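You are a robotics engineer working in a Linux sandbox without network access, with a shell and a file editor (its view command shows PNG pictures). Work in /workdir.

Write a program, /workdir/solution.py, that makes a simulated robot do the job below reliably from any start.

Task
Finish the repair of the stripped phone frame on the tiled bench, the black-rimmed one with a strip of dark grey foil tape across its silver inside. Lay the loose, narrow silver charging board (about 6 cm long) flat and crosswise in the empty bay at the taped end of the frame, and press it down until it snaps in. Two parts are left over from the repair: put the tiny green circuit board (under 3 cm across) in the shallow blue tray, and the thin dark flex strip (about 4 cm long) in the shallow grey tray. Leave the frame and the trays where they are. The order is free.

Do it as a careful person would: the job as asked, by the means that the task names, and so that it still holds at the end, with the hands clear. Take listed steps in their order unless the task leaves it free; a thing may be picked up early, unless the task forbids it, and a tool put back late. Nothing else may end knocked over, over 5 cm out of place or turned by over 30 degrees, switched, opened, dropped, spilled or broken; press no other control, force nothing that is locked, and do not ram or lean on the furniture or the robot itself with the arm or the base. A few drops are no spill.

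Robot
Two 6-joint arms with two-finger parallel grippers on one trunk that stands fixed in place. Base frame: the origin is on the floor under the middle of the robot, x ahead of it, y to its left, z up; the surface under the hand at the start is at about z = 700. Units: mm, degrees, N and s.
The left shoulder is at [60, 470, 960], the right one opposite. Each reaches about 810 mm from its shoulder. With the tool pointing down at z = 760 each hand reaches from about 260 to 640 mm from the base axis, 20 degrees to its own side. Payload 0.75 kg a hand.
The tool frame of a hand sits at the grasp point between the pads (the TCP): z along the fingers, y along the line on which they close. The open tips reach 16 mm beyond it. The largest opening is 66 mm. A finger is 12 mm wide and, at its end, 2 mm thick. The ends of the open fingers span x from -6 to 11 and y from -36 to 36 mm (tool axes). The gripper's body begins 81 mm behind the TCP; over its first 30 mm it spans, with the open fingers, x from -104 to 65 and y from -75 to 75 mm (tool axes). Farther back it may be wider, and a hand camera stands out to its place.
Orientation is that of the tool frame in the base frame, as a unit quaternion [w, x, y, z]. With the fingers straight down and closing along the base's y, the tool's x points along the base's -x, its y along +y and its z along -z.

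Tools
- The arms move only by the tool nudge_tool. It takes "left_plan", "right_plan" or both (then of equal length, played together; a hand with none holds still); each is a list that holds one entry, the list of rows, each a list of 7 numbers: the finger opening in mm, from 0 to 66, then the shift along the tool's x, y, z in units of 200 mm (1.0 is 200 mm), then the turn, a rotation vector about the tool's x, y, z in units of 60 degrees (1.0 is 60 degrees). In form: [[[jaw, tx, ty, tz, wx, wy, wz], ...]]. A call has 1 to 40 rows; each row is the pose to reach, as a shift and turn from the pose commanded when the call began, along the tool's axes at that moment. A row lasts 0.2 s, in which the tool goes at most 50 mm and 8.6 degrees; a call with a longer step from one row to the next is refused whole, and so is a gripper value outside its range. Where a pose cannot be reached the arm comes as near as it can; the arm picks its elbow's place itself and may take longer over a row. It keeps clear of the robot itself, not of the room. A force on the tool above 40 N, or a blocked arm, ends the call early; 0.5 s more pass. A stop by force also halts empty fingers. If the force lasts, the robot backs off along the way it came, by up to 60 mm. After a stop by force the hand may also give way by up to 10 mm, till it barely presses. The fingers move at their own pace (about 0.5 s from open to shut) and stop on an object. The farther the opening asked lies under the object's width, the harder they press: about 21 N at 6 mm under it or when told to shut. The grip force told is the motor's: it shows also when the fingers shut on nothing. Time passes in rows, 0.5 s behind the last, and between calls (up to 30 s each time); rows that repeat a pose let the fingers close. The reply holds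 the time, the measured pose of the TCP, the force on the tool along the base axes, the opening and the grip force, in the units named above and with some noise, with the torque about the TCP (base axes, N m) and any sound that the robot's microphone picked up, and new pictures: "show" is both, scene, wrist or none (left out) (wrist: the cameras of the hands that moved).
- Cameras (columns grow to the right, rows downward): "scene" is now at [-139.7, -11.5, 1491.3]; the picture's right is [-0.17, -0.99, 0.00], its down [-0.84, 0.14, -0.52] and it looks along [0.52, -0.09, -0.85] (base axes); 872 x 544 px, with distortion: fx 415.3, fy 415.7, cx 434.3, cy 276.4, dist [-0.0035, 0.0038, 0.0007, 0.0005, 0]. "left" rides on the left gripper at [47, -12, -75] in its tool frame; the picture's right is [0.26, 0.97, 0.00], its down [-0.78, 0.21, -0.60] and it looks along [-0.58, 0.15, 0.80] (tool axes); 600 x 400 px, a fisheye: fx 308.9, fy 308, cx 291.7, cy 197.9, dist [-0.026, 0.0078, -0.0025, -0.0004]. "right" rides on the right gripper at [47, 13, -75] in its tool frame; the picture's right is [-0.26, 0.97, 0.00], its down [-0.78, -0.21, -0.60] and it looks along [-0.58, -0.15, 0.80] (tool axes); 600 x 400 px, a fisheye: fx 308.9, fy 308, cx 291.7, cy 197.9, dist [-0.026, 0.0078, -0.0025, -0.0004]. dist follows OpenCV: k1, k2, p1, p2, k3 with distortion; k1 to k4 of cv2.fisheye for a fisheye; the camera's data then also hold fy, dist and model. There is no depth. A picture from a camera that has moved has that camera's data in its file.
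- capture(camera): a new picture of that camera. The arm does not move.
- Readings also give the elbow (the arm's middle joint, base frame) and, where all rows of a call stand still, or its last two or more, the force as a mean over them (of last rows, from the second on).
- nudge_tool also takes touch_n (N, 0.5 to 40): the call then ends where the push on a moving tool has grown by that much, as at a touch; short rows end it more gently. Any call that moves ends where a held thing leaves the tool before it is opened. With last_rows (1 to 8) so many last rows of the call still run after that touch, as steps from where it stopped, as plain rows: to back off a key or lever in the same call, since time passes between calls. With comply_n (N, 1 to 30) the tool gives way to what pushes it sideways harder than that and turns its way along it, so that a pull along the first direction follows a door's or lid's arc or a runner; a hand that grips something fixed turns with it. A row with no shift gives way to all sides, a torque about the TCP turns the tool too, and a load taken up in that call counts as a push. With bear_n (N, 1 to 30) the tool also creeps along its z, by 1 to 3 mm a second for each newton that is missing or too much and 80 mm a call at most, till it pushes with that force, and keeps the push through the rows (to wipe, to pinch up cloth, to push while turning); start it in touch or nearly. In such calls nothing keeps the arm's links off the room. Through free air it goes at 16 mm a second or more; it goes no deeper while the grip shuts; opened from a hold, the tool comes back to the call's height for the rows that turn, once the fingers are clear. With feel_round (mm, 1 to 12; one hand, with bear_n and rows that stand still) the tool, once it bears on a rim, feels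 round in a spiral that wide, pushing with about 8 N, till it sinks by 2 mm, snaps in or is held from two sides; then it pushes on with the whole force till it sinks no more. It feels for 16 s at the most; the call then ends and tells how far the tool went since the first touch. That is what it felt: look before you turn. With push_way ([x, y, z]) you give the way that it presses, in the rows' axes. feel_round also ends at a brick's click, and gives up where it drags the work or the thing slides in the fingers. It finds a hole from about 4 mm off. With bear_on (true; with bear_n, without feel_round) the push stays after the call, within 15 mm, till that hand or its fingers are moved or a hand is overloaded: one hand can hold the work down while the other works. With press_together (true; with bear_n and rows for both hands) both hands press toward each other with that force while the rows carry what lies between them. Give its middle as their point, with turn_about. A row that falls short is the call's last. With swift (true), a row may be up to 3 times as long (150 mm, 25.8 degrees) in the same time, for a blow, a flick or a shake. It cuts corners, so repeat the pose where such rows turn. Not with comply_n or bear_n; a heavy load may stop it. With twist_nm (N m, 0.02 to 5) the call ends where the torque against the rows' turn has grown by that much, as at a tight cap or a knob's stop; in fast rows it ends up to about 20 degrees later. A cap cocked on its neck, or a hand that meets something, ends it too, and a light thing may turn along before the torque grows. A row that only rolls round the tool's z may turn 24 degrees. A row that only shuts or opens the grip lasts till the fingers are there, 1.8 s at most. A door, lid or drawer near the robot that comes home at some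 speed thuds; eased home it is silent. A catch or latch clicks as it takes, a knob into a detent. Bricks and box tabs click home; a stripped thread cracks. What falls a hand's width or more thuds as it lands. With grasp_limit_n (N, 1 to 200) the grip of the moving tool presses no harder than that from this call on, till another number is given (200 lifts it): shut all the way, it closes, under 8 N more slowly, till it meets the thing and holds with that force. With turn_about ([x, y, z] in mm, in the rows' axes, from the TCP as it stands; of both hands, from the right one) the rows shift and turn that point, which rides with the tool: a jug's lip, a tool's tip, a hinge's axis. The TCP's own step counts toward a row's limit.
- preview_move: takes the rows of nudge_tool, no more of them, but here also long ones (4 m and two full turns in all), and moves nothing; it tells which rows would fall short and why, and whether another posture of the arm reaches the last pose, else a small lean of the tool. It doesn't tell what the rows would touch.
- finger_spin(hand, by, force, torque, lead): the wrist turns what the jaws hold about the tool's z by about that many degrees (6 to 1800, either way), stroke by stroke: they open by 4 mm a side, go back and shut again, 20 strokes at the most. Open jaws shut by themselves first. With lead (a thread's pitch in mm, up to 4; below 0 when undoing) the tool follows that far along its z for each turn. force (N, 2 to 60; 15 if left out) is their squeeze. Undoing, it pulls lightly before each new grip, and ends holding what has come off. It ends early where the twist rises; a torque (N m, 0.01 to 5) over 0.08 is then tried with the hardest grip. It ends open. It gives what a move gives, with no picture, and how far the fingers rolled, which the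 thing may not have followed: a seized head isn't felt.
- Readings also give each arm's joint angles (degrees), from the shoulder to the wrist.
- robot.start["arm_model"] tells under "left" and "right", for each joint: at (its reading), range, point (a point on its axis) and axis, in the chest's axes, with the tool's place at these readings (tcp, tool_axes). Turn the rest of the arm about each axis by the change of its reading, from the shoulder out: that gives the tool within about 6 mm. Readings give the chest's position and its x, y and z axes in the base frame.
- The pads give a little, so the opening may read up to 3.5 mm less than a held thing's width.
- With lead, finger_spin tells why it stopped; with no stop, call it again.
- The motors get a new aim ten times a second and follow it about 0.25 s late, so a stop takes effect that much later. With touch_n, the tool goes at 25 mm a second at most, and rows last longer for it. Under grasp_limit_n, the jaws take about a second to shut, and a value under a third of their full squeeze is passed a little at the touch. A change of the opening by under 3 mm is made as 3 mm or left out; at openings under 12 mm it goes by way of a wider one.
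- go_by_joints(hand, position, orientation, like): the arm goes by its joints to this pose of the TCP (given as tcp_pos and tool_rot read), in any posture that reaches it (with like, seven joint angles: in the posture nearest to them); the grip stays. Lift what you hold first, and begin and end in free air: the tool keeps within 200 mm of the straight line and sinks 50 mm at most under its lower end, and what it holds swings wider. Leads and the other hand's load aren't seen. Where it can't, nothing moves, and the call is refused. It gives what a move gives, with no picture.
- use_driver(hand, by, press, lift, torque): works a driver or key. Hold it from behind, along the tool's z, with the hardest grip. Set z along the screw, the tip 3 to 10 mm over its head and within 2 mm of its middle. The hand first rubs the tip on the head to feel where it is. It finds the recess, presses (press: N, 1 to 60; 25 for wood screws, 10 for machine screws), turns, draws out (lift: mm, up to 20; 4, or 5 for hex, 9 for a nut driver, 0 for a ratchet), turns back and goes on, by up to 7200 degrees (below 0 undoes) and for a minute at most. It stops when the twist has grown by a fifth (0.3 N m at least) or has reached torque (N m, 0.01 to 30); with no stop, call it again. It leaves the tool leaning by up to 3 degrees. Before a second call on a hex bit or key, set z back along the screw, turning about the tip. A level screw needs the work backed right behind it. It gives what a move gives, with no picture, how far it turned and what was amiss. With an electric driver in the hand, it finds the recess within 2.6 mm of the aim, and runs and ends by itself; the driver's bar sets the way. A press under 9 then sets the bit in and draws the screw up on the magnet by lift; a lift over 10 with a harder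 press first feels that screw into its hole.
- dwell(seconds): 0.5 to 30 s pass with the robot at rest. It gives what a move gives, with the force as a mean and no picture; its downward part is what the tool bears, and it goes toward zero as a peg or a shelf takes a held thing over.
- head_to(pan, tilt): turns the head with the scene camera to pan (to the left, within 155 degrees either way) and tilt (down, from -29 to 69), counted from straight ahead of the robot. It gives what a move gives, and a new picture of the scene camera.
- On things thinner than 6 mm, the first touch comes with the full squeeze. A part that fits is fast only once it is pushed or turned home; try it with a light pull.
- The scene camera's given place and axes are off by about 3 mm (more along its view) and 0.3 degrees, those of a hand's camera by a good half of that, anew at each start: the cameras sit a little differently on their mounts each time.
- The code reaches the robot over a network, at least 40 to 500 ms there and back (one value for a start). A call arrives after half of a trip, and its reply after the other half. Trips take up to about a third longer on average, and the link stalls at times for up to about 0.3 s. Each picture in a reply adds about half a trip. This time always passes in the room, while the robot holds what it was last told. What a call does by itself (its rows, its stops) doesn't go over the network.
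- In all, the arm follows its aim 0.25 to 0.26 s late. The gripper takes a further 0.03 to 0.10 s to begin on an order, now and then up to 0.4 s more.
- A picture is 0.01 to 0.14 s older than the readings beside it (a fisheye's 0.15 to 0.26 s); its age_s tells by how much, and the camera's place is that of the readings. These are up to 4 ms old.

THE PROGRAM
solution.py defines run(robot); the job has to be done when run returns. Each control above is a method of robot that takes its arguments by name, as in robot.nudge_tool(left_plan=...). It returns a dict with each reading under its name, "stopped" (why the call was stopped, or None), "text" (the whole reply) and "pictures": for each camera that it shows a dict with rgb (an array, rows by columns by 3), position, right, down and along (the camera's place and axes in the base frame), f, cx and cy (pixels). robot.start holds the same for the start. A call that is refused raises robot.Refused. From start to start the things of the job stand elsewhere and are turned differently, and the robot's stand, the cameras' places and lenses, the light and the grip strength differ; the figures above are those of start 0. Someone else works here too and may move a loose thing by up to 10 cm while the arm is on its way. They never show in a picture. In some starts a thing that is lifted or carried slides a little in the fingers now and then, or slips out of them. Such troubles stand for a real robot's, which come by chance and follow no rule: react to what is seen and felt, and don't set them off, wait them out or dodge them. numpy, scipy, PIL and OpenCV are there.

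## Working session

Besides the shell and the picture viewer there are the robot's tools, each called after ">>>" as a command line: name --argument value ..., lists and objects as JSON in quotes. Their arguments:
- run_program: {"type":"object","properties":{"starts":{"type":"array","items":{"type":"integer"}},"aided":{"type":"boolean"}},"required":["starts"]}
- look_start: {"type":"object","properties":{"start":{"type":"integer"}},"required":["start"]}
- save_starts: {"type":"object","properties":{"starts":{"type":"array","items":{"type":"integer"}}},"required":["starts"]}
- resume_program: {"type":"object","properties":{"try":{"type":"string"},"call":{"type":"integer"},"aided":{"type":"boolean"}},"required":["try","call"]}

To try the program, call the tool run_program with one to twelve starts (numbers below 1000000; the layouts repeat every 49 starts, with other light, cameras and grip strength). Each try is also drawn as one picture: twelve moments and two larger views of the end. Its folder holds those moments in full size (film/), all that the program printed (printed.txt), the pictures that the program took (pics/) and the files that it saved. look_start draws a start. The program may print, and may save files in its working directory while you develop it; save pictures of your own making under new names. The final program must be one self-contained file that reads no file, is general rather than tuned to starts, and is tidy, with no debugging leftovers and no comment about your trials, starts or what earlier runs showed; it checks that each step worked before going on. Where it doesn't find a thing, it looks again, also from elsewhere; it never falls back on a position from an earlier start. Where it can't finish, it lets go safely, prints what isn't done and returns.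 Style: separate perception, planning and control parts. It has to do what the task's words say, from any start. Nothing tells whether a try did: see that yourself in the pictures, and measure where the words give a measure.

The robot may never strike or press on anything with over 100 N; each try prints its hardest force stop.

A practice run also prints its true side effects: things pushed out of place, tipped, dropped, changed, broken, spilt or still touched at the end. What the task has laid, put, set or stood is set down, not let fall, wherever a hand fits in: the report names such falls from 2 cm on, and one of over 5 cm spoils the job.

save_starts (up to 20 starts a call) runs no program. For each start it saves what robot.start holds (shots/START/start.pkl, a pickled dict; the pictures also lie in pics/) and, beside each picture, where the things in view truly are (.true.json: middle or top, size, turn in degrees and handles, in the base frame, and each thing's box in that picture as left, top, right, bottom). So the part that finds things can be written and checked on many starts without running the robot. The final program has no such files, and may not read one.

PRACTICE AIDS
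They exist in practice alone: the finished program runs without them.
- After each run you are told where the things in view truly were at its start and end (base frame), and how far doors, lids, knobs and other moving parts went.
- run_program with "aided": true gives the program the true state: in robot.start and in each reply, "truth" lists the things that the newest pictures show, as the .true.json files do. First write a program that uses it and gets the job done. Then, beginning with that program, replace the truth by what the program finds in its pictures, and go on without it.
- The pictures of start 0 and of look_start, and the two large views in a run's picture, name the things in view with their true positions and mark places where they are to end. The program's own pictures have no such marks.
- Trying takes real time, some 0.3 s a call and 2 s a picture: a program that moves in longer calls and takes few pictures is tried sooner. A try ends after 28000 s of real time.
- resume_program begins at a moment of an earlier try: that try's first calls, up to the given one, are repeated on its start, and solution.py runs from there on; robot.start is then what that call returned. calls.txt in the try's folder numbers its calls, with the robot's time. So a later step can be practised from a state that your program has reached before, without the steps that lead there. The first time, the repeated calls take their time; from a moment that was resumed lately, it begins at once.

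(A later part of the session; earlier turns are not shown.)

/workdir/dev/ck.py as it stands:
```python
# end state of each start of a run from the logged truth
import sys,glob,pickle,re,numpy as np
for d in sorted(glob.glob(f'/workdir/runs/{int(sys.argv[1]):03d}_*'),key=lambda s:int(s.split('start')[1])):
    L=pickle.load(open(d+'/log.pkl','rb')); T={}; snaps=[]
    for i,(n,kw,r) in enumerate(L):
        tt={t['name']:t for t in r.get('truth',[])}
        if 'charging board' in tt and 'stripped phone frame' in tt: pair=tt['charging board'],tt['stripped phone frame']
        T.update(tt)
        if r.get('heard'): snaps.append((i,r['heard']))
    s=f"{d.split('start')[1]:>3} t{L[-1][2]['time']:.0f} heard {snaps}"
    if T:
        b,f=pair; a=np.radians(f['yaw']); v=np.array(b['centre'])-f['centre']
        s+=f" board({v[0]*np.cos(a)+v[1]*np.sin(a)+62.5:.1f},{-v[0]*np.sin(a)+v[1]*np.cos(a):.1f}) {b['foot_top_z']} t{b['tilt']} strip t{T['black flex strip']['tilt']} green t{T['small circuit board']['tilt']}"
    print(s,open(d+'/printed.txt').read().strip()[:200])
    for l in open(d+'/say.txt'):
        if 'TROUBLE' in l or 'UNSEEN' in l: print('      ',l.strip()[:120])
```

>>> run_program --starts '[106,113,114,116,117,119,120,121,124,125,127]' --aided true

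```text
start 106: the program ran to its end; ended at 520 s after 205 calls; force stops 0; side effects: none; picture: runs/054_start106/film.png
truly, at the start (base frame, mm): stripped phone frame middle [431.0, -6.0, 703.0], turned -157.0 degrees; small circuit board middle [310.0, 190.0, 701.0], turned 29.0 degrees; board tray top [496.0, 256.0, 702.0], turned -99.0 degrees; black flex strip middle [340.0, -128.0, 701.0], turned -65.0 degrees; scrap tray top [487.0, -215.0, 702.0], turned -51.0 degrees; blue board tray middle [496.0, 256.0, 712.0], turned -99.0 degrees; empty red can middle [566.0, 454.0, 768.0], turned -132.0 degrees; charging board middle [370.0, 130.0, 702.0], turned -90.0 degrees; foil tape tail middle [474.0, -10.0, 702.0], turned to 0.2 degrees (shut 0.0, open 100.0); foil tape tail middle [468.0, 5.0, 702.0], turned to -0.2 degrees (shut 0.0, open 100.0); foil tape strip middle [460.0, 24.0, 702.0], turned -157.0 degrees; grey scrap tray middle [487.0, -215.0, 712.0], turned -51.0 degrees; white backlight panel middle [667.0, 326.0, 713.0], turned -128.0 degrees; small ivory phone shell middle [679.0, 301.0, 709.0], turned -95.0 degrees; half-peeled display middle [692.0, 354.0, 712.0], turned -122.0 degrees; white tablet back cover middle [681.0, 372.0, 707.0], turned -89.0 degrees
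truly, at the end (base frame, mm): stripped phone frame middle [433.0, -4.0, 703.0], turned -157.0 degrees; small circuit board middle [495.0, 261.0, 703.0], turned -175.0 degrees; board tray top [498.0, 257.0, 702.0], turned -99.0 degrees; black flex strip middle [485.0, -218.0, 703.0], turned 22.0 degrees; scrap tray top [489.0, -216.0, 702.0], turned -51.0 degrees; blue board tray middle [498.0, 257.0, 712.0], turned -99.0 degrees; grey scrap tray middle [489.0, -216.0, 712.0], turned -51.0 degrees; empty red can middle [566.0, 454.0, 768.0], turned -132.0 degrees; foil tape strip middle [462.0, 26.0, 702.0], turned -157.0 degrees; charging board middle [491.0, 21.0, 704.0], turned -156.0 degrees; gold phone back cover middle [809.0, -218.0, 961.0], turned -147.0 degrees; foil tape tail middle [470.0, 8.0, 702.0], turned to -0.2 degrees (shut 0.0, open 100.0); foil tape tail middle [476.0, -7.0, 702.0], turned to 0.2 degrees (shut 0.0, open 100.0)
truly, parts that move: foil tape tail turns from 0 (shut) to 100 (open) degrees: 0.2 at the start, 0.2 to 0.2 on the way, 0.2 at the end; foil tape tail turns from 0 (shut) to 100 (open) degrees: -0.2 at the start, -0.2 to -0.2 on the way, -0.2 at the end; near board catch slides from 0 (shut) to 1 (open) mm: -0 at the start, -0 to -0 on the way, -0 at the end; far board catch slides from 0 (shut) to 1 (open) mm: -0 at the start, -0 to -0 on the way, -0 at the end; foil tape tail turns from 0 (shut) to 100 (open) degrees: -0.2 at the start, -0.2 to -0.2 on the way, -0.2 at the end; foil tape tail turns from 0 (shut) to 100 (open) degrees: 0.2 at the start, 0.2 to 0.2 on the way, 0.2 at the end; foil tape tail turns from 0 (shut) to 100 (open) degrees: 0.2 at the start, 0.2 to 0.2 on the way, 0.2 at the end; foil tape tail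 turns from 0 (shut) to 100 (open) degrees: -0.2 at the start, -0.2 to -0.2 on the way, -0.2 at the end

start 113: the program ran to its end; ended at 560 s after 218 calls; force stops 0; side effects: none; picture: runs/054_start113/film.png
truly, at the start (base frame, mm): stripped phone frame middle [381.0, -30.0, 703.0], turned 8.0 degrees; small circuit board middle [320.0, 182.0, 701.0], turned 49.0 degrees; board tray top [474.0, 194.0, 702.0], turned -85.0 degrees; black flex strip middle [375.0, -238.0, 701.0], turned -36.0 degrees; scrap tray top [436.0, -359.0, 702.0], turned 166.0 degrees; charging board middle [370.0, 30.0, 702.0], turned -90.0 degrees; foil tape tail middle [341.0, -15.0, 702.0], turned to 0.2 degrees (shut 0.0, open 100.0); foil tape tail middle [343.0, -31.0, 702.0], turned to -0.2 degrees (shut 0.0, open 100.0); foil tape strip middle [346.0, -51.0, 702.0], turned 8.0 degrees; grey scrap tray middle [436.0, -359.0, 712.0], turned 166.0 degrees; blue board tray middle [474.0, 194.0, 712.0], turned -85.0 degrees; empty red can middle [566.0, 354.0, 768.0], turned -132.0 degrees; white backlight panel middle [667.0, 226.0, 713.0], turned -128.0 degrees; small ivory phone shell middle [679.0, 201.0, 709.0], turned -95.0 degrees
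truly, at the end (base frame, mm): stripped phone frame middle [381.0, -31.0, 703.0], turned 8.0 degrees; small circuit board middle [479.0, 198.0, 702.0], turned -173.0 degrees; board tray top [476.0, 197.0, 702.0], turned -85.0 degrees; black flex strip middle [439.0, -359.0, 703.0], turned 23.0 degrees; scrap tray top [439.0, -360.0, 702.0], turned 166.0 degrees; empty red can middle [566.0, 354.0, 768.0], turned -132.0 degrees; blue board tray middle [476.0, 197.0, 712.0], turned -85.0 degrees; grey scrap tray middle [439.0, -360.0, 712.0], turned 166.0 degrees; foil tape strip middle [345.0, -52.0, 702.0], turned 8.0 degrees; charging board middle [319.0, -39.0, 704.0], turned 8.0 degrees; foil tape tail middle [343.0, -32.0, 702.0], turned to -0.2 degrees (shut 0.0, open 100.0); foil tape tail middle [340.0, -16.0, 702.0], turned to 0.2 degrees (shut 0.0, open 100.0); gold phone back cover middle [809.0, -318.0, 961.0], turned -147.0 degrees
truly, parts that move: foil tape tail turns from 0 (shut) to 100 (open) degrees: 0.2 at the start, 0.2 to 0.2 on the way, 0.2 at the end; foil tape tail turns from 0 (shut) to 100 (open) degrees: -0.2 at the start, -0.2 to -0.2 on the way, -0.2 at the end; far board catch slides from 0 (shut) to 1 (open) mm: -0 at the start, -0 to 0.6 on the way, -0 at the end; near board catch slides from 0 (shut) to 1 (open) mm: -0 at the start, -0 to 0.1 on the way, -0 at the end; foil tape tail turns from 0 (shut) to 100 (open) degrees: -0.2 at the start, -0.2 to -0.2 on the way, -0.2 at the end; foil tape tail turns from 0 (shut) to 100 (open) degrees: 0.2 at the start, 0.2 to 0.2 on the way, 0.2 at the end; foil tape tail turns from 0 (shut) to 100 (open) degrees: -0.2 at the start, -0.2 to -0.2 on the way, -0.2 at the end

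start 114: the program ran to its end; ended at 676 s after 271 calls; force stops 0; side effects: none; picture: runs/054_start114/film.png
truly, at the start (base frame, mm): stripped phone frame middle [486.0, -24.0, 703.0], turned 6.0 degrees; small circuit board middle [346.0, 166.0, 701.0], turned 157.0 degrees; board tray top [536.0, 229.0, 702.0], turned -97.0 degrees; black flex strip middle [329.0, -174.0, 701.0], turned 145.0 degrees; scrap tray top [519.0, -283.0, 702.0], turned -62.0 degrees; charging board middle [420.0, 130.0, 702.0], turned -90.0 degrees; blue board tray middle [536.0, 229.0, 712.0], turned -97.0 degrees; foil tape strip middle [450.0, -44.0, 702.0], turned 6.0 degrees; foil tape tail middle [448.0, -24.0, 702.0], turned to -0.2 degrees (shut 0.0, open 100.0); foil tape tail middle [446.0, -8.0, 702.0], turned to 0.2 degrees (shut 0.0, open 100.0); grey scrap tray middle [519.0, -283.0, 712.0], turned -62.0 degrees; empty red can middle [616.0, 454.0, 768.0], turned -132.0 degrees; white backlight panel middle [717.0, 326.0, 713.0], turned -128.0 degrees; small ivory phone shell middle [729.0, 301.0, 709.0], turned -95.0 degrees; black phone back cover middle [759.0, 267.0, 702.0], turned -52.0 degrees; half-peeled display middle [742.0, 354.0, 712.0], turned -122.0 degrees
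truly, at the end (base frame, mm): stripped phone frame middle [486.0, -25.0, 703.0], turned 6.0 degrees; small circuit board middle [536.0, 229.0, 703.0], turned -116.0 degrees; board tray top [535.0, 230.0, 702.0], turned -97.0 degrees; black flex strip middle [526.0, -283.0, 703.0], turned -159.0 degrees; scrap tray top [519.0, -285.0, 702.0], turned -62.0 degrees; grey scrap tray middle [519.0, -285.0, 712.0], turned -62.0 degrees; blue board tray middle [535.0, 230.0, 712.0], turned -97.0 degrees; foil tape strip middle [450.0, -45.0, 702.0], turned 6.0 degrees; charging board middle [424.0, -31.0, 704.0], turned 6.0 degrees; empty red can middle [616.0, 454.0, 768.0], turned -132.0 degrees; foil tape tail middle [448.0, -25.0, 702.0], turned to -0.2 degrees (shut 0.0, open 100.0); foil tape tail middle [446.0, -9.0, 702.0], turned to 0.2 degrees (shut 0.0, open 100.0)
truly, parts that move: foil tape tail turns from 0 (shut) to 100 (open) degrees: -0.2 at the start, -0.2 to -0.2 on the way, -0.2 at the end; foil tape tail turns from 0 (shut) to 100 (open) degrees: 0.2 at the start, 0.2 to 0.2 on the way, 0.2 at the end; far board catch slides from 0 (shut) to 1 (open) mm: -0 at the start, -0 to 0.7 on the way, -0 at the end; near board catch slides from 0 (shut) to 1 (open) mm: -0 at the start, -0 to 0.1 on the way, -0 at the end; foil tape tail turns from 0 (shut) to 100 (open) degrees: 0.2 at the start, 0.2 to 0.2 on the way, 0.2 at the end; foil tape tail turns from 0 (shut) to 100 (open) degrees: -0.2 at the start, -0.2 to -0.2 on the way, -0.2 at the end

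start 116: the program ran to its end; ended at 546 s after 228 calls; force stops 0; side effects: none; picture: runs/054_start116/film.png
truly, at the start (base frame, mm): stripped phone frame middle [420.0, -69.0, 703.0], turned -103.0 degrees; small circuit board middle [335.0, 198.0, 701.0], turned 52.0 degrees; board tray top [463.0, 188.0, 702.0], turned 87.0 degrees; black flex strip middle [292.0, -241.0, 701.0], turned 9.0 degrees; scrap tray top [474.0, -348.0, 702.0], turned -93.0 degrees; blue board tray middle [463.0, 188.0, 712.0], turned 87.0 degrees; charging board middle [370.0, 30.0, 702.0], turned -90.0 degrees; foil tape strip middle [413.0, -28.0, 702.0], turned -103.0 degrees; foil tape tail middle [433.0, -33.0, 702.0], turned to -0.2 degrees (shut 0.0, open 100.0); foil tape tail middle [448.0, -37.0, 702.0], turned to 0.2 degrees (shut 0.0, open 100.0); empty red can middle [566.0, 354.0, 768.0], turned -132.0 degrees; grey scrap tray middle [474.0, -348.0, 712.0], turned -93.0 degrees; white backlight panel middle [667.0, 226.0, 713.0], turned -128.0 degrees; small ivory phone shell middle [679.0, 201.0, 709.0], turned -95.0 degrees; half-peeled display middle [692.0, 254.0, 712.0], turned -122.0 degrees; white tablet back cover middle [681.0, 272.0, 707.0], turned -89.0 degrees
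truly, at the end (base frame, mm): stripped phone frame middle [419.0, -71.0, 703.0], turned -103.0 degrees; small circuit board middle [462.0, 189.0, 703.0], turned -174.0 degrees; board tray top [463.0, 188.0, 702.0], turned 87.0 degrees; black flex strip middle [477.0, -350.0, 703.0], turned 24.0 degrees; scrap tray top [475.0, -348.0, 702.0], turned -93.0 degrees; empty red can middle [566.0, 354.0, 768.0], turned -132.0 degrees; blue board tray middle [463.0, 188.0, 712.0], turned 87.0 degrees; grey scrap tray middle [475.0, -348.0, 712.0], turned -93.0 degrees; foil tape tail middle [432.0, -34.0, 702.0], turned to -0.2 degrees (shut 0.0, open 100.0); foil tape tail middle [447.0, -38.0, 702.0], turned to 0.2 degrees (shut 0.0, open 100.0); foil tape strip middle [412.0, -30.0, 702.0], turned -103.0 degrees; charging board middle [433.0, -10.0, 704.0], turned -103.0 degrees; far board catch middle [464.0, -17.0, 703.0], slid to -0.0 (shut 0.0, open 1.0); near board catch middle [402.0, -2.0, 703.0], slid to -0.0 (shut 0.0, open 1.0); gold phone back cover middle [809.0, -318.0, 961.0], turned -147.0 degrees
truly, parts that move: foil tape tail turns from 0 (shut) to 100 (open) degrees: -0.2 at the start, -0.2 to -0.2 on the way, -0.2 at the end; foil tape tail turns from 0 (shut) to 100 (open) degrees: 0.2 at the start, 0.2 to 0.2 on the way, 0.2 at the end; near board catch slides from 0 (shut) to 1 (open) mm: -0 at the start, -0 to -0 on the way, -0 at the end; far board catch slides from 0 (shut) to 1 (open) mm: -0 at the start, -0 to -0 on the way, -0 at the end; foil tape tail turns from 0 (shut) to 100 (open) degrees: 0.2 at the start, 0.2 to 0.2 on the way, 0.2 at the end; foil tape tail turns from 0 (shut) to 100 (open) degrees: -0.2 at the start, -0.2 to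 -0.2 on the way, -0.2 at the end; foil tape tail turns from 0 (shut) to 100 (open) degrees: 0.2 at the start, 0.2 to 0.2 on the way, 0.2 at the end; foil tape tail turns from 0 (shut) to 100 (open) degrees: 0.2 at the start, 0.2 to 0.2 on the way, 0.2 at the end

start 117: the program ran to its end; ended at 679 s after 284 calls; force stops 0; side effects: none; picture: runs/054_start117/film.png
truly, at the start (base frame, mm): stripped phone frame middle [413.0, -134.0, 703.0], turned -38.0 degrees; small circuit board middle [260.0, 66.0, 701.0], turned -81.0 degrees; board tray top [419.0, 192.0, 702.0], turned 82.0 degrees; black flex strip middle [272.0, -266.0, 701.0], turned 36.0 degrees; scrap tray top [455.0, -350.0, 702.0], turned -109.0 degrees; blue board tray middle [419.0, 192.0, 712.0], turned 82.0 degrees; charging board middle [320.0, 30.0, 702.0], turned -90.0 degrees; grey scrap tray middle [455.0, -350.0, 712.0], turned -109.0 degrees; foil tape strip middle [373.0, -123.0, 702.0], turned -38.0 degrees; foil tape tail middle [385.0, -108.0, 702.0], turned to -0.2 degrees (shut 0.0, open 100.0); near board catch middle [344.0, -121.0, 703.0], slid to -0.0 (shut 0.0, open 1.0); foil tape tail middle [395.0, -95.0, 702.0], turned to 0.2 degrees (shut 0.0, open 100.0); empty red can middle [516.0, 354.0, 768.0], turned -132.0 degrees; white backlight panel middle [617.0, 226.0, 713.0], turned -128.0 degrees; small ivory phone shell middle [629.0, 201.0, 709.0], turned -95.0 degrees; gold phone back cover middle [759.0, -318.0, 961.0], turned -147.0 degrees
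truly, at the end (base frame, mm): stripped phone frame middle [412.0, -136.0, 703.0], turned -37.0 degrees; small circuit board middle [408.0, 196.0, 702.0], turned -170.0 degrees; board tray top [421.0, 189.0, 702.0], turned 82.0 degrees; black flex strip middle [457.0, -352.0, 702.0], turned 20.0 degrees; scrap tray top [457.0, -351.0, 702.0], turned -109.0 degrees; empty red can middle [516.0, 354.0, 768.0], turned -132.0 degrees; blue board tray middle [421.0, 189.0, 712.0], turned 82.0 degrees; grey scrap tray middle [457.0, -351.0, 712.0], turned -109.0 degrees; foil tape strip middle [372.0, -126.0, 702.0], turned -37.0 degrees; foil tape tail middle [384.0, -110.0, 702.0], turned to -0.2 degrees (shut 0.0, open 100.0); gold phone back cover middle [759.0, -318.0, 961.0], turned -147.0 degrees; charging board middle [362.0, -98.0, 704.0], turned -36.0 degrees; foil tape tail middle [393.0, -97.0, 702.0], turned to 0.2 degrees (shut 0.0, open 100.0); dark phone frame middle [771.0, -342.0, 955.0], turned -152.0 degrees; white backlight panel middle [617.0, 226.0, 713.0], turned -128.0 degrees; curved tweezers arm middle [781.0, -125.0, 956.0], turned to -0.0 degrees (shut 0.0, open 4.0)
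truly, parts that move: foil tape tail turns from 0 (shut) to 100 (open) degrees: -0.2 at the start, -0.2 to -0.2 on the way, -0.2 at the end; near board catch slides from 0 (shut) to 1 (open) mm: -0 at the start, -0 to 1.1 on the way, -0 at the end; foil tape tail turns from 0 (shut) to 100 (open) degrees: 0.2 at the start, 0.2 to 0.2 on the way, 0.2 at the end; curved tweezers arm turns from 0 (shut) to 4 (open) degrees: -0 at the start, -0 to -0 on the way, -0 at the end; far board catch slides from 0 (shut) to 1 (open) mm: -0 at the start, -0 to -0 on the way, -0 at the end; foil tape tail turns from 0 (shut) to 100 (open) degrees: -0.2 at the start, -0.2 to -0.2 on the way, -0.2 at the end; foil tape tail turns from 0 (shut) to 100 (open) degrees: 0.2 at the start, 0.2 to 0.2 on the way, 0.2 at the end; foil tape tail turns from 0 (shut) to 100 (open) degrees: -0.2 at the start, -0.2 to -0.2 on the way, -0.2 at the end

start 119: the program ran to its end; ended at 2487 s after 501 calls; force stops 0; side effects: none; picture: runs/054_start119/film.png
truly, at the start (base frame, mm): stripped phone frame middle [399.0, 45.0, 703.0], turned -92.0 degrees; small circuit board middle [349.0, 260.0, 701.0], turned 96.0 degrees; board tray top [474.0, 255.0, 702.0], turned 69.0 degrees; black flex strip middle [307.0, -201.0, 701.0], turned -156.0 degrees; scrap tray top [440.0, -239.0, 702.0], turned -171.0 degrees; grey scrap tray middle [440.0, -239.0, 712.0], turned -171.0 degrees; charging board middle [370.0, 130.0, 702.0], turned -90.0 degrees; foil tape strip middle [384.0, 83.0, 702.0], turned -92.0 degrees; foil tape tail middle [404.0, 83.0, 702.0], turned to -0.2 degrees (shut 0.0, open 100.0); blue board tray middle [474.0, 255.0, 712.0], turned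 69.0 degrees; foil tape tail middle [420.0, 82.0, 702.0], turned to 0.2 degrees (shut 0.0, open 100.0); empty red can middle [566.0, 454.0, 768.0], turned -132.0 degrees; gold phone back cover middle [809.0, -218.0, 961.0], turned -147.0 degrees; narrow charger lead tip middle [593.0, -443.0, 703.0], turned 179.0 degrees; white backlight panel middle [667.0, 326.0, 713.0], turned -128.0 degrees; dark phone frame middle [821.0, -242.0, 955.0], turned -152.0 degrees
truly, at the end (base frame, mm): stripped phone frame middle [399.0, 45.0, 703.0], turned -92.0 degrees; small circuit board middle [477.0, 258.0, 703.0], turned -174.0 degrees; board tray top [477.0, 255.0, 702.0], turned 68.0 degrees; black flex strip middle [444.0, -240.0, 703.0], turned -158.0 degrees; scrap tray top [442.0, -239.0, 702.0], turned -171.0 degrees; grey scrap tray middle [442.0, -239.0, 712.0], turned -171.0 degrees; blue board tray middle [477.0, 255.0, 712.0], turned 68.0 degrees; charging board middle [370.0, 130.0, 702.0], turned -90.0 degrees; far board catch middle [433.0, 106.0, 703.0], slid to -0.0 (shut 0.0, open 1.0); foil tape strip middle [384.0, 83.0, 702.0], turned -92.0 degrees; empty red can middle [566.0, 454.0, 768.0], turned -132.0 degrees; foil tape tail middle [404.0, 83.0, 702.0], turned to -0.2 degrees (shut 0.0, open 100.0); foil tape tail middle [420.0, 82.0, 702.0], turned to 0.2 degrees (shut 0.0, open 100.0); gold phone back cover middle [809.0, -218.0, 961.0], turned -147.0 degrees; narrow charger lead tip middle [593.0, -443.0, 703.0], turned 179.0 degrees
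truly, parts that move: foil tape tail turns from 0 (shut) to 100 (open) degrees: -0.2 at the start, -0.2 to -0.2 on the way, -0.2 at the end; foil tape tail turns from 0 (shut) to 100 (open) degrees: 0.2 at the start, 0.2 to 0.2 on the way, 0.2 at the end; curved tweezers arm turns from 0 (shut) to 4 (open) degrees: -0 at the start, -0 to -0 on the way, -0 at the end; near board catch slides from 0 (shut) to 1 (open) mm: -0 at the start, -0 to -0 on the way, -0 at the end; far board catch slides from 0 (shut) to 1 (open) mm: -0 at the start, -0 to -0 on the way, -0 at the end; foil tape tail turns from 0 (shut) to 100 (open) degrees: -0.2 at the start, -0.2 to -0.2 on the way, -0.2 at the end
Not done: putting the charging board in the phone frame (the charging board is nowhere to be seen).

start 120: the program ran to its end; ended at 447 s after 178 calls; force stops 0; side effects: none; picture: runs/054_start120/film.png
truly, at the start (base frame, mm): stripped phone frame middle [457.0, 38.0, 703.0], turned -157.0 degrees; small circuit board middle [317.0, 262.0, 701.0], turned 179.0 degrees; board tray top [512.0, 264.0, 702.0], turned 100.0 degrees; black flex strip middle [344.0, -120.0, 701.0], turned 78.0 degrees; scrap tray top [531.0, -216.0, 702.0], turned -120.0 degrees; blue board tray middle [512.0, 264.0, 712.0], turned 100.0 degrees; charging board middle [420.0, 130.0, 702.0], turned -90.0 degrees; foil tape strip middle [485.0, 68.0, 702.0], turned -157.0 degrees; foil tape tail middle [493.0, 49.0, 702.0], turned to -0.2 degrees (shut 0.0, open 100.0); foil tape tail middle [500.0, 35.0, 702.0], turned to 0.2 degrees (shut 0.0, open 100.0); empty red can middle [616.0, 454.0, 768.0], turned -132.0 degrees; grey scrap tray middle [531.0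, -216.0, 712.0], turned -120.0 degrees; white backlight panel middle [717.0, 326.0, 713.0], turned -128.0 degrees; small ivory phone shell middle [729.0, 301.0, 709.0], turned -95.0 degrees; half-peeled display middle [742.0, 354.0, 712.0], turned -122.0 degrees; white tablet back cover middle [731.0, 372.0, 707.0], turned -89.0 degrees
truly, at the end (base frame, mm): stripped phone frame middle [459.0, 40.0, 703.0], turned -156.0 degrees; small circuit board middle [513.0, 269.0, 703.0], turned -174.0 degrees; board tray top [514.0, 265.0, 702.0], turned 100.0 degrees; black flex strip middle [536.0, -209.0, 703.0], turned -70.0 degrees; scrap tray top [529.0, -216.0, 702.0], turned -120.0 degrees; blue board tray middle [514.0, 265.0, 712.0], turned 100.0 degrees; grey scrap tray middle [529.0, -216.0, 712.0], turned -120.0 degrees; near board catch middle [503.0, 95.0, 703.0], slid to -0.0 (shut 0.0, open 1.0); foil tape strip middle [487.0, 70.0, 702.0], turned -156.0 degrees; empty red can middle [616.0, 454.0, 768.0], turned -132.0 degrees; charging board middle [516.0, 66.0, 704.0], turned -155.0 degrees; foil tape tail middle [495.0, 52.0, 702.0], turned to -0.2 degrees (shut 0.0, open 100.0); foil tape tail middle [501.0, 37.0, 702.0], turned to 0.2 degrees (shut 0.0, open 100.0); far board catch middle [529.0, 37.0, 703.0], slid to -0.0 (shut 0.0, open 1.0)
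truly, parts that move: foil tape tail turns from 0 (shut) to 100 (open) degrees: -0.2 at the start, -0.2 to -0.2 on the way, -0.2 at the end; foil tape tail turns from 0 (shut) to 100 (open) degrees: 0.2 at the start, 0.2 to 0.2 on the way, 0.2 at the end; near board catch slides from 0 (shut) to 1 (open) mm: -0 at the start, -0 to -0 on the way, -0 at the end; far board catch slides from 0 (shut) to 1 (open) mm: -0 at the start, -0 to 0.1 on the way, -0 at the end; foil tape tail turns from 0 (shut) to 100 (open) degrees: -0.2 at the start, -0.2 to -0.2 on the way, -0.2 at the end; foil tape tail turns from 0 (shut) to 100 (open) degrees: 0.2 at the start, 0.2 to 0.2 on the way, 0.2 at the end; foil tape tail turns from 0 (shut) to 100 (open) degrees: -0.2 at the start, -0.2 to -0.2 on the way, -0.2 at the end; foil tape tail turns from 0 (shut) to 100 (open) degrees: 0.2 at the start, 0.2 to 0.2 on the way, 0.2 at the end

start 121: the program ran to its end; ended at 482 s after 187 calls; force stops 0; side effects: none; picture: runs/054_start121/film.png
truly, at the start (base frame, mm): stripped phone frame middle [483.0, -35.0, 703.0], turned -66.0 degrees; small circuit board middle [379.0, 248.0, 701.0], turned 92.0 degrees; board tray top [483.0, 202.0, 702.0], turned -90.0 degrees; black flex strip middle [279.0, -197.0, 701.0], turned -178.0 degrees; scrap tray top [492.0, -278.0, 702.0], turned -23.0 degrees; grey scrap tray middle [492.0, -278.0, 712.0], turned -23.0 degrees; blue board tray middle [483.0, 202.0, 712.0], turned -90.0 degrees; charging board middle [370.0, 80.0, 702.0], turned -90.0 degrees; foil tape strip middle [453.0, -7.0, 702.0], turned -66.0 degrees; foil tape tail middle [471.0, 1.0, 702.0], turned to -0.2 degrees (shut 0.0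, open 100.0); foil tape tail middle [486.0, 8.0, 702.0], turned to 0.2 degrees (shut 0.0, open 100.0); empty red can middle [566.0, 404.0, 768.0], turned -132.0 degrees; white backlight panel middle [667.0, 276.0, 713.0], turned -128.0 degrees; small ivory phone shell middle [679.0, 251.0, 709.0], turned -95.0 degrees; half-peeled display middle [692.0, 304.0, 712.0], turned -122.0 degrees; black phone back cover middle [709.0, 217.0, 702.0], turned -52.0 degrees
truly, at the end (base frame, mm): stripped phone frame middle [482.0, -36.0, 703.0], turned -66.0 degrees; small circuit board middle [484.0, 203.0, 703.0], turned -173.0 degrees; board tray top [483.0, 204.0, 702.0], turned -90.0 degrees; black flex strip middle [491.0, -275.0, 703.0], turned -156.0 degrees; scrap tray top [493.0, -277.0, 702.0], turned -23.0 degrees; grey scrap tray middle [493.0, -277.0, 712.0], turned -23.0 degrees; blue board tray middle [483.0, 204.0, 712.0], turned -90.0 degrees; empty red can middle [566.0, 404.0, 768.0], turned -132.0 degrees; far board catch middle [486.0, 34.0, 703.0], slid to -0.0 (shut 0.0, open 1.0); charging board middle [457.0, 22.0, 704.0], turned -66.0 degrees; gold phone back cover middle [809.0, -268.0, 961.0], turned -147.0 degrees; near board catch middle [428.0, 9.0, 703.0], slid to -0.0 (shut 0.0, open 1.0); foil tape strip middle [452.0, -7.0, 702.0], turned -66.0 degrees; white backlight panel middle [667.0, 276.0, 713.0], turned -128.0 degrees
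truly, parts that move: foil tape tail turns from 0 (shut) to 100 (open) degrees: -0.2 at the start, -0.2 to -0.2 on the way, -0.2 at the end; foil tape tail turns from 0 (shut) to 100 (open) degrees: 0.2 at the start, 0.2 to 0.2 on the way, 0.2 at the end; curved tweezers arm turns from 0 (shut) to 4 (open) degrees: -0 at the start, -0 to -0 on the way, -0 at the end; near board catch slides from 0 (shut) to 1 (open) mm: -0 at the start, -0 to -0 on the way, -0 at the end; far board catch slides from 0 (shut) to 1 (open) mm: -0 at the start, -0 to -0 on the way, -0 at the end; foil tape tail turns from 0 (shut) to 100 (open) degrees: 0.2 at the start, 0.2 to 0.2 on the way, 0.2 at the end; foil tape tail turns from 0 (shut) to 100 (open) degrees: -0.2 at the start, -0.2 to -0.2 on the way, -0.2 at the end; foil tape tail turns from 0 (shut) to 100 (open) degrees: 0.2 at the start, 0.2 to 0.2 on the way, 0.2 at the end

start 124: the program ran to its end; ended at 626 s after 195 calls; force stops 0; side effects: none; picture: runs/054_start124/film.png
truly, at the start (base frame, mm): stripped phone frame middle [485.0, -83.0, 703.0], turned -167.0 degrees; small circuit board middle [327.0, 129.0, 701.0], turned 9.0 degrees; board tray top [550.0, 120.0, 702.0], turned -90.0 degrees; black flex strip middle [325.0, -185.0, 701.0], turned 89.0 degrees; scrap tray top [541.0, -329.0, 702.0], turned 59.0 degrees; blue board tray middle [550.0, 120.0, 712.0], turned -90.0 degrees; charging board middle [420.0, 30.0, 702.0], turned -90.0 degrees; grey scrap tray middle [541.0, -329.0, 712.0], turned 59.0 degrees; empty red can middle [616.0, 354.0, 768.0], turned -132.0 degrees; foil tape tail middle [527.0, -94.0, 702.0], turned to 0.2 degrees (shut 0.0, open 100.0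); foil tape tail middle [523.0, -78.0, 702.0], turned to -0.2 degrees (shut 0.0, open 100.0); foil tape strip middle [518.0, -59.0, 702.0], turned -167.0 degrees; white backlight panel middle [717.0, 226.0, 713.0], turned -128.0 degrees; small ivory phone shell middle [729.0, 201.0, 709.0], turned -95.0 degrees; white tablet back cover middle [731.0, 272.0, 707.0], turned -89.0 degrees; half-peeled display middle [742.0, 254.0, 712.0], turned -122.0 degrees
truly, at the end (base frame, mm): stripped phone frame middle [484.0, -84.0, 703.0], turned -167.0 degrees; small circuit board middle [533.0, 152.0, 702.0], turned -23.0 degrees; board tray top [550.0, 117.0, 702.0], turned -90.0 degrees; black flex strip middle [543.0, -327.0, 703.0], turned 21.0 degrees; scrap tray top [543.0, -330.0, 702.0], turned 59.0 degrees; empty red can middle [616.0, 354.0, 768.0], turned -132.0 degrees; grey scrap tray middle [543.0, -330.0, 712.0], turned 59.0 degrees; blue board tray middle [550.0, 117.0, 712.0], turned -90.0 degrees; foil tape tail middle [526.0, -94.0, 702.0], turned to 0.2 degrees (shut 0.0, open 100.0); glue crumb middle [611.0, 277.0, 701.0], turned 60.0 degrees; foil tape tail middle [522.0, -79.0, 702.0], turned to -0.2 degrees (shut 0.0, open 100.0); far board catch middle [552.0, -100.0, 703.0], slid to -0.0 (shut 0.0, open 1.0); foil tape strip middle [517.0, -59.0, 702.0], turned -167.0 degrees; charging board middle [545.0, -69.0, 704.0], turned -166.0 degrees; near board catch middle [538.0, -38.0, 703.0], slid to -0.0 (shut 0.0, open 1.0)
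truly, parts that move: foil tape tail turns from 0 (shut) to 100 (open) degrees: 0.2 at the start, 0.2 to 0.2 on the way, 0.2 at the end; foil tape tail turns from 0 (shut) to 100 (open) degrees: -0.2 at the start, -0.2 to -0.2 on the way, -0.2 at the end; near board catch slides from 0 (shut) to 1 (open) mm: -0 at the start, -0 to -0 on the way, -0 at the end; far board catch slides from 0 (shut) to 1 (open) mm: -0 at the start, -0 to -0 on the way, -0 at the end; foil tape tail turns from 0 (shut) to 100 (open) degrees: -0.2 at the start, -0.2 to -0.2 on the way, -0.2 at the end; foil tape tail turns from 0 (shut) to 100 (open) degrees: 0.2 at the start, 0.2 to 0.2 on the way, 0.2 at the end; curved tweezers arm turns from 0 (shut) to 4 (open) degrees: -0 at the start, -0 to -0 on the way, -0 at the end; pliers handle turns from 0 (shut) to 38 (open) degrees: 0 at the start, 0 to 0 on the way, 0 at the end

start 125: the program ran to its end; ended at 689 s after 265 calls; force stops 0; side effects: none; picture: runs/054_start125/film.png
truly, at the start (base frame, mm): stripped phone frame middle [436.0, -87.0, 703.0], turned -90.0 degrees; small circuit board middle [306.0, 100.0, 701.0], turned -24.0 degrees; board tray top [514.0, 172.0, 702.0], turned -97.0 degrees; black flex strip middle [326.0, -290.0, 701.0], turned 105.0 degrees; scrap tray top [529.0, -354.0, 702.0], turned -127.0 degrees; charging board middle [420.0, 30.0, 702.0], turned -90.0 degrees; blue board tray middle [514.0, 172.0, 712.0], turned -97.0 degrees; foil tape strip middle [420.0, -49.0, 702.0], turned -90.0 degrees; foil tape tail middle [440.0, -49.0, 702.0], turned to -0.2 degrees (shut 0.0, open 100.0); foil tape tail middle [456.0, -49.0, 702.0], turned to 0.2 degrees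 (shut 0.0, open 100.0); grey scrap tray middle [529.0, -354.0, 712.0], turned -127.0 degrees; empty red can middle [616.0, 354.0, 768.0], turned -132.0 degrees; white backlight panel middle [717.0, 226.0, 713.0], turned -128.0 degrees; small ivory phone shell middle [729.0, 201.0, 709.0], turned -95.0 degrees; black phone back cover middle [759.0, 167.0, 702.0], turned -52.0 degrees; half-peeled display middle [742.0, 254.0, 712.0], turned -122.0 degrees
truly, at the end (base frame, mm): stripped phone frame middle [435.0, -89.0, 703.0], turned -91.0 degrees; small circuit board middle [513.0, 171.0, 703.0], turned -114.0 degrees; board tray top [513.0, 172.0, 702.0], turned -97.0 degrees; black flex strip middle [530.0, -351.0, 702.0], turned 23.0 degrees; scrap tray top [532.0, -351.0, 702.0], turned -128.0 degrees; blue board tray middle [513.0, 172.0, 712.0], turned -97.0 degrees; empty red can middle [616.0, 354.0, 768.0], turned -132.0 degrees; grey scrap tray middle [532.0, -351.0, 712.0], turned -128.0 degrees; foil tape strip middle [419.0, -50.0, 702.0], turned -91.0 degrees; foil tape tail middle [439.0, -51.0, 702.0], turned to -0.2 degrees (shut 0.0, open 100.0); foil tape tail middle [455.0, -51.0, 702.0], turned to 0.2 degrees (shut 0.0, open 100.0); charging board middle [436.0, -26.0, 704.0], turned -90.0 degrees
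truly, parts that move: foil tape tail turns from 0 (shut) to 100 (open) degrees: -0.2 at the start, -0.2 to -0.2 on the way, -0.2 at the end; foil tape tail turns from 0 (shut) to 100 (open) degrees: 0.2 at the start, 0.2 to 0.2 on the way, 0.2 at the end; near board catch slides from 0 (shut) to 1 (open) mm: -0 at the start, -0 to 1 on the way, -0 at the end; far board catch slides from 0 (shut) to 1 (open) mm: -0 at the start, -0 to 0.6 on the way, -0 at the end; foil tape tail turns from 0 (shut) to 100 (open) degrees: -0.2 at the start, -0.2 to -0.2 on the way, -0.2 at the end; foil tape tail turns from 0 (shut) to 100 (open) degrees: 0.2 at the start, 0.2 to 0.2 on the way, 0.2 at the end; foil tape tail turns from 0 (shut) to 100 (open) degrees: -0.2 at the start, -0.2 to -0.2 on the way, -0.2 at the end; foil tape tail turns from 0 (shut) to 100 (open) degrees: 0.2 at the start, 0.2 to 0.2 on the way, 0.2 at the end

start 127: the program ran to its end; ended at 646 s after 236 calls; force stops 0; side effects: none; picture: runs/054_start127/film.png
truly, at the start (base frame, mm): stripped phone frame middle [340.0, -73.0, 703.0], turned -161.0 degrees; small circuit board middle [316.0, 214.0, 701.0], turned 60.0 degrees; board tray top [450.0, 120.0, 702.0], turned -90.0 degrees; black flex strip middle [279.0, -241.0, 701.0], turned 29.0 degrees; scrap tray top [414.0, -316.0, 702.0], turned -59.0 degrees; blue board tray middle [450.0, 120.0, 712.0], turned -90.0 degrees; charging board middle [320.0, 30.0, 702.0], turned -90.0 degrees; empty red can middle [516.0, 354.0, 768.0], turned -132.0 degrees; foil tape tail middle [382.0, -80.0, 702.0], turned to 0.2 degrees (shut 0.0, open 100.0); grey scrap tray middle [414.0, -316.0, 712.0], turned -59.0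 degrees; foil tape tail middle [377.0, -65.0, 702.0], turned to -0.2 degrees (shut 0.0, open 100.0); foil tape strip middle [371.0, -46.0, 702.0], turned -161.0 degrees; white backlight panel middle [617.0, 226.0, 713.0], turned -128.0 degrees; small ivory phone shell middle [629.0, 201.0, 709.0], turned -95.0 degrees; half-peeled display middle [642.0, 254.0, 712.0], turned -122.0 degrees; white tablet back cover middle [631.0, 272.0, 707.0], turned -89.0 degrees
truly, at the end (base frame, mm): stripped phone frame middle [340.0, -72.0, 703.0], turned -162.0 degrees; small circuit board middle [447.0, 134.0, 703.0], turned 6.0 degrees; board tray top [454.0, 120.0, 702.0], turned -90.0 degrees; black flex strip middle [413.0, -316.0, 703.0], turned 23.0 degrees; scrap tray top [415.0, -317.0, 702.0], turned -59.0 degrees; empty red can middle [516.0, 354.0, 768.0], turned -132.0 degrees; grey scrap tray middle [415.0, -317.0, 712.0], turned -59.0 degrees; glue crumb middle [511.0, 277.0, 701.0], turned 60.0 degrees; blue board tray middle [454.0, 120.0, 712.0], turned -90.0 degrees; gold phone back cover middle [759.0, -318.0, 961.0], turned -147.0 degrees; foil tape tail middle [383.0, -79.0, 702.0], turned to 0.2 degrees (shut 0.0, open 100.0); foil tape tail middle [378.0, -64.0, 702.0], turned to -0.2 degrees (shut 0.0, open 100.0); dark phone frame middle [771.0, -342.0, 955.0], turned -152.0 degrees; charging board middle [400.0, -52.0, 704.0], turned -161.0 degrees; foil tape strip middle [371.0, -45.0, 702.0], turned -162.0 degrees; white backlight panel middle [617.0, 226.0, 713.0], turned -128.0 degrees
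truly, parts that move: foil tape tail turns from 0 (shut) to 100 (open) degrees: 0.2 at the start, 0.2 to 0.2 on the way, 0.2 at the end; foil tape tail turns from 0 (shut) to 100 (open) degrees: -0.2 at the start, -0.2 to -0.2 on the way, -0.2 at the end; curved tweezers arm turns from 0 (shut) to 4 (open) degrees: -0 at the start, -0 to -0 on the way, -0 at the end; near board catch slides from 0 (shut) to 1 (open) mm: -0 at the start, -0 to 0.3 on the way, -0 at the end; far board catch slides from 0 (shut) to 1 (open) mm: -0 at the start, -0 to 0.8 on the way, -0 at the end; foil tape tail turns from 0 (shut) to 100 (open) degrees: -0.2 at the start, -0.2 to -0.2 on the way, -0.2 at the end; foil tape tail turns from 0 (shut) to 100 (open) degrees: 0.2 at the start, 0.2 to 0.2 on the way, 0.2 at the end; foil tape tail turns from 0 (shut) to 100 (open) degrees: -0.2 at the start, -0.2 to -0.2 on the way, -0.2 at the end
```

View /workdir/runs/054_start119/film.png

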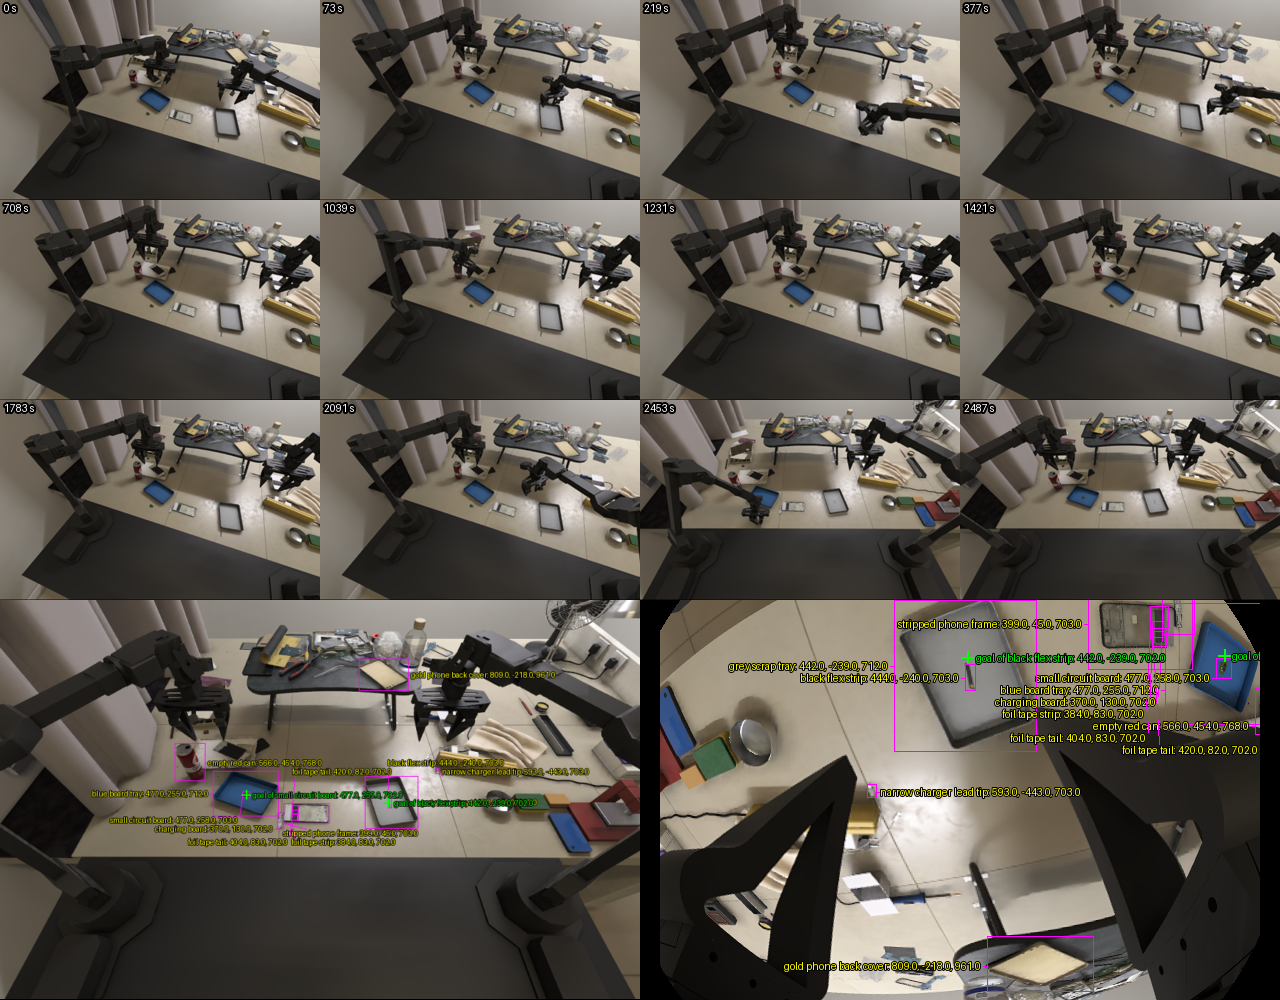

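```bash
cd /workdir; python3 dev/ck.py 054 | cut -c1-220; head -c 2500 runs/054_start119/printed.txt
```

```text
106 t520 heard [(55, 'snap')] board(-0.7,-0.4) [702.0, 706.0] t0 strip t0 green t0 
113 t560 heard [(65, 'snap')] board(-0.0,0.7) [702.0, 706.0] t0 strip t0 green t0 
114 t676 heard [(110, 'snap')] board(0.2,0.5) [702.0, 706.0] t0 strip t0 green t0 
       [32] TROUBLE Trouble('the left arm was stopped: stopped in row 15 (left hand): the held thing left the tool; the command
116 t546 heard [(53, 'snap')] board(-0.1,-0.1) [702.0, 706.0] t0 strip t0 green t0 
117 t679 heard [(45, 'snap')] board(-0.3,0.3) [702.0, 706.0] t0 strip t0 green t0 
119 t2487 heard [] board(-21.4,-31.9) [700.0, 704.0] t0 strip t0 green t0 Not done: putting the charging board in the phone frame (the charging board is nowhere to be seen).
       [32] TROUBLE Trouble('the charging board is nowhere to be seen')
       [62] TROUBLE Trouble('the charging board is nowhere to be seen')
       [92] TROUBLE Trouble('the charging board is nowhere to be seen')
       [124] TROUBLE Trouble('the charging board is nowhere to be seen')
       [154] TROUBLE Trouble('the charging board is nowhere to be seen')
       [182] TROUBLE Trouble('the charging board is nowhere to be seen')
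       [208] TROUBLE Trouble('the charging board is nowhere to be seen')
       [242] TROUBLE Trouble('the charging board is nowhere to be seen')
       [276] TROUBLE Trouble('the charging board is nowhere to be seen')
       [312] TROUBLE Trouble('the charging board is nowhere to be seen')
       [348] TROUBLE Trouble('the charging board is nowhere to be seen')
       [384] TROUBLE Trouble('the charging board is nowhere to be seen')
120 t447 heard [(50, 'snap')] board(-0.1,-0.6) [702.0, 706.0] t0 strip t0 green t0 
121 t482 heard [(42, 'snap')] board(-0.7,0.8) [702.0, 706.0] t0 strip t0 green t0 
124 t626 heard [(53, 'snap')] board(-0.3,-0.9) [702.0, 706.0] t0 strip t0 green t0 
       [58] TROUBLE Lost('the charging board is not where it was')
125 t689 heard [(72, 'snap')] board(-0.5,-0.1) [702.0, 706.0] t0 strip t0 green t0 
       [30] TROUBLE Trouble('the left arm was stopped: stopped in row 9 (left hand): the held thing left the tool; the commande
127 t646 heard [(65, 'snap')] board(-0.7,-0.5) [702.0, 706.0] t0 strip t0 green t0 
Not done: putting the charging board in the phone frame (the charging board is nowhere to be seen).
```

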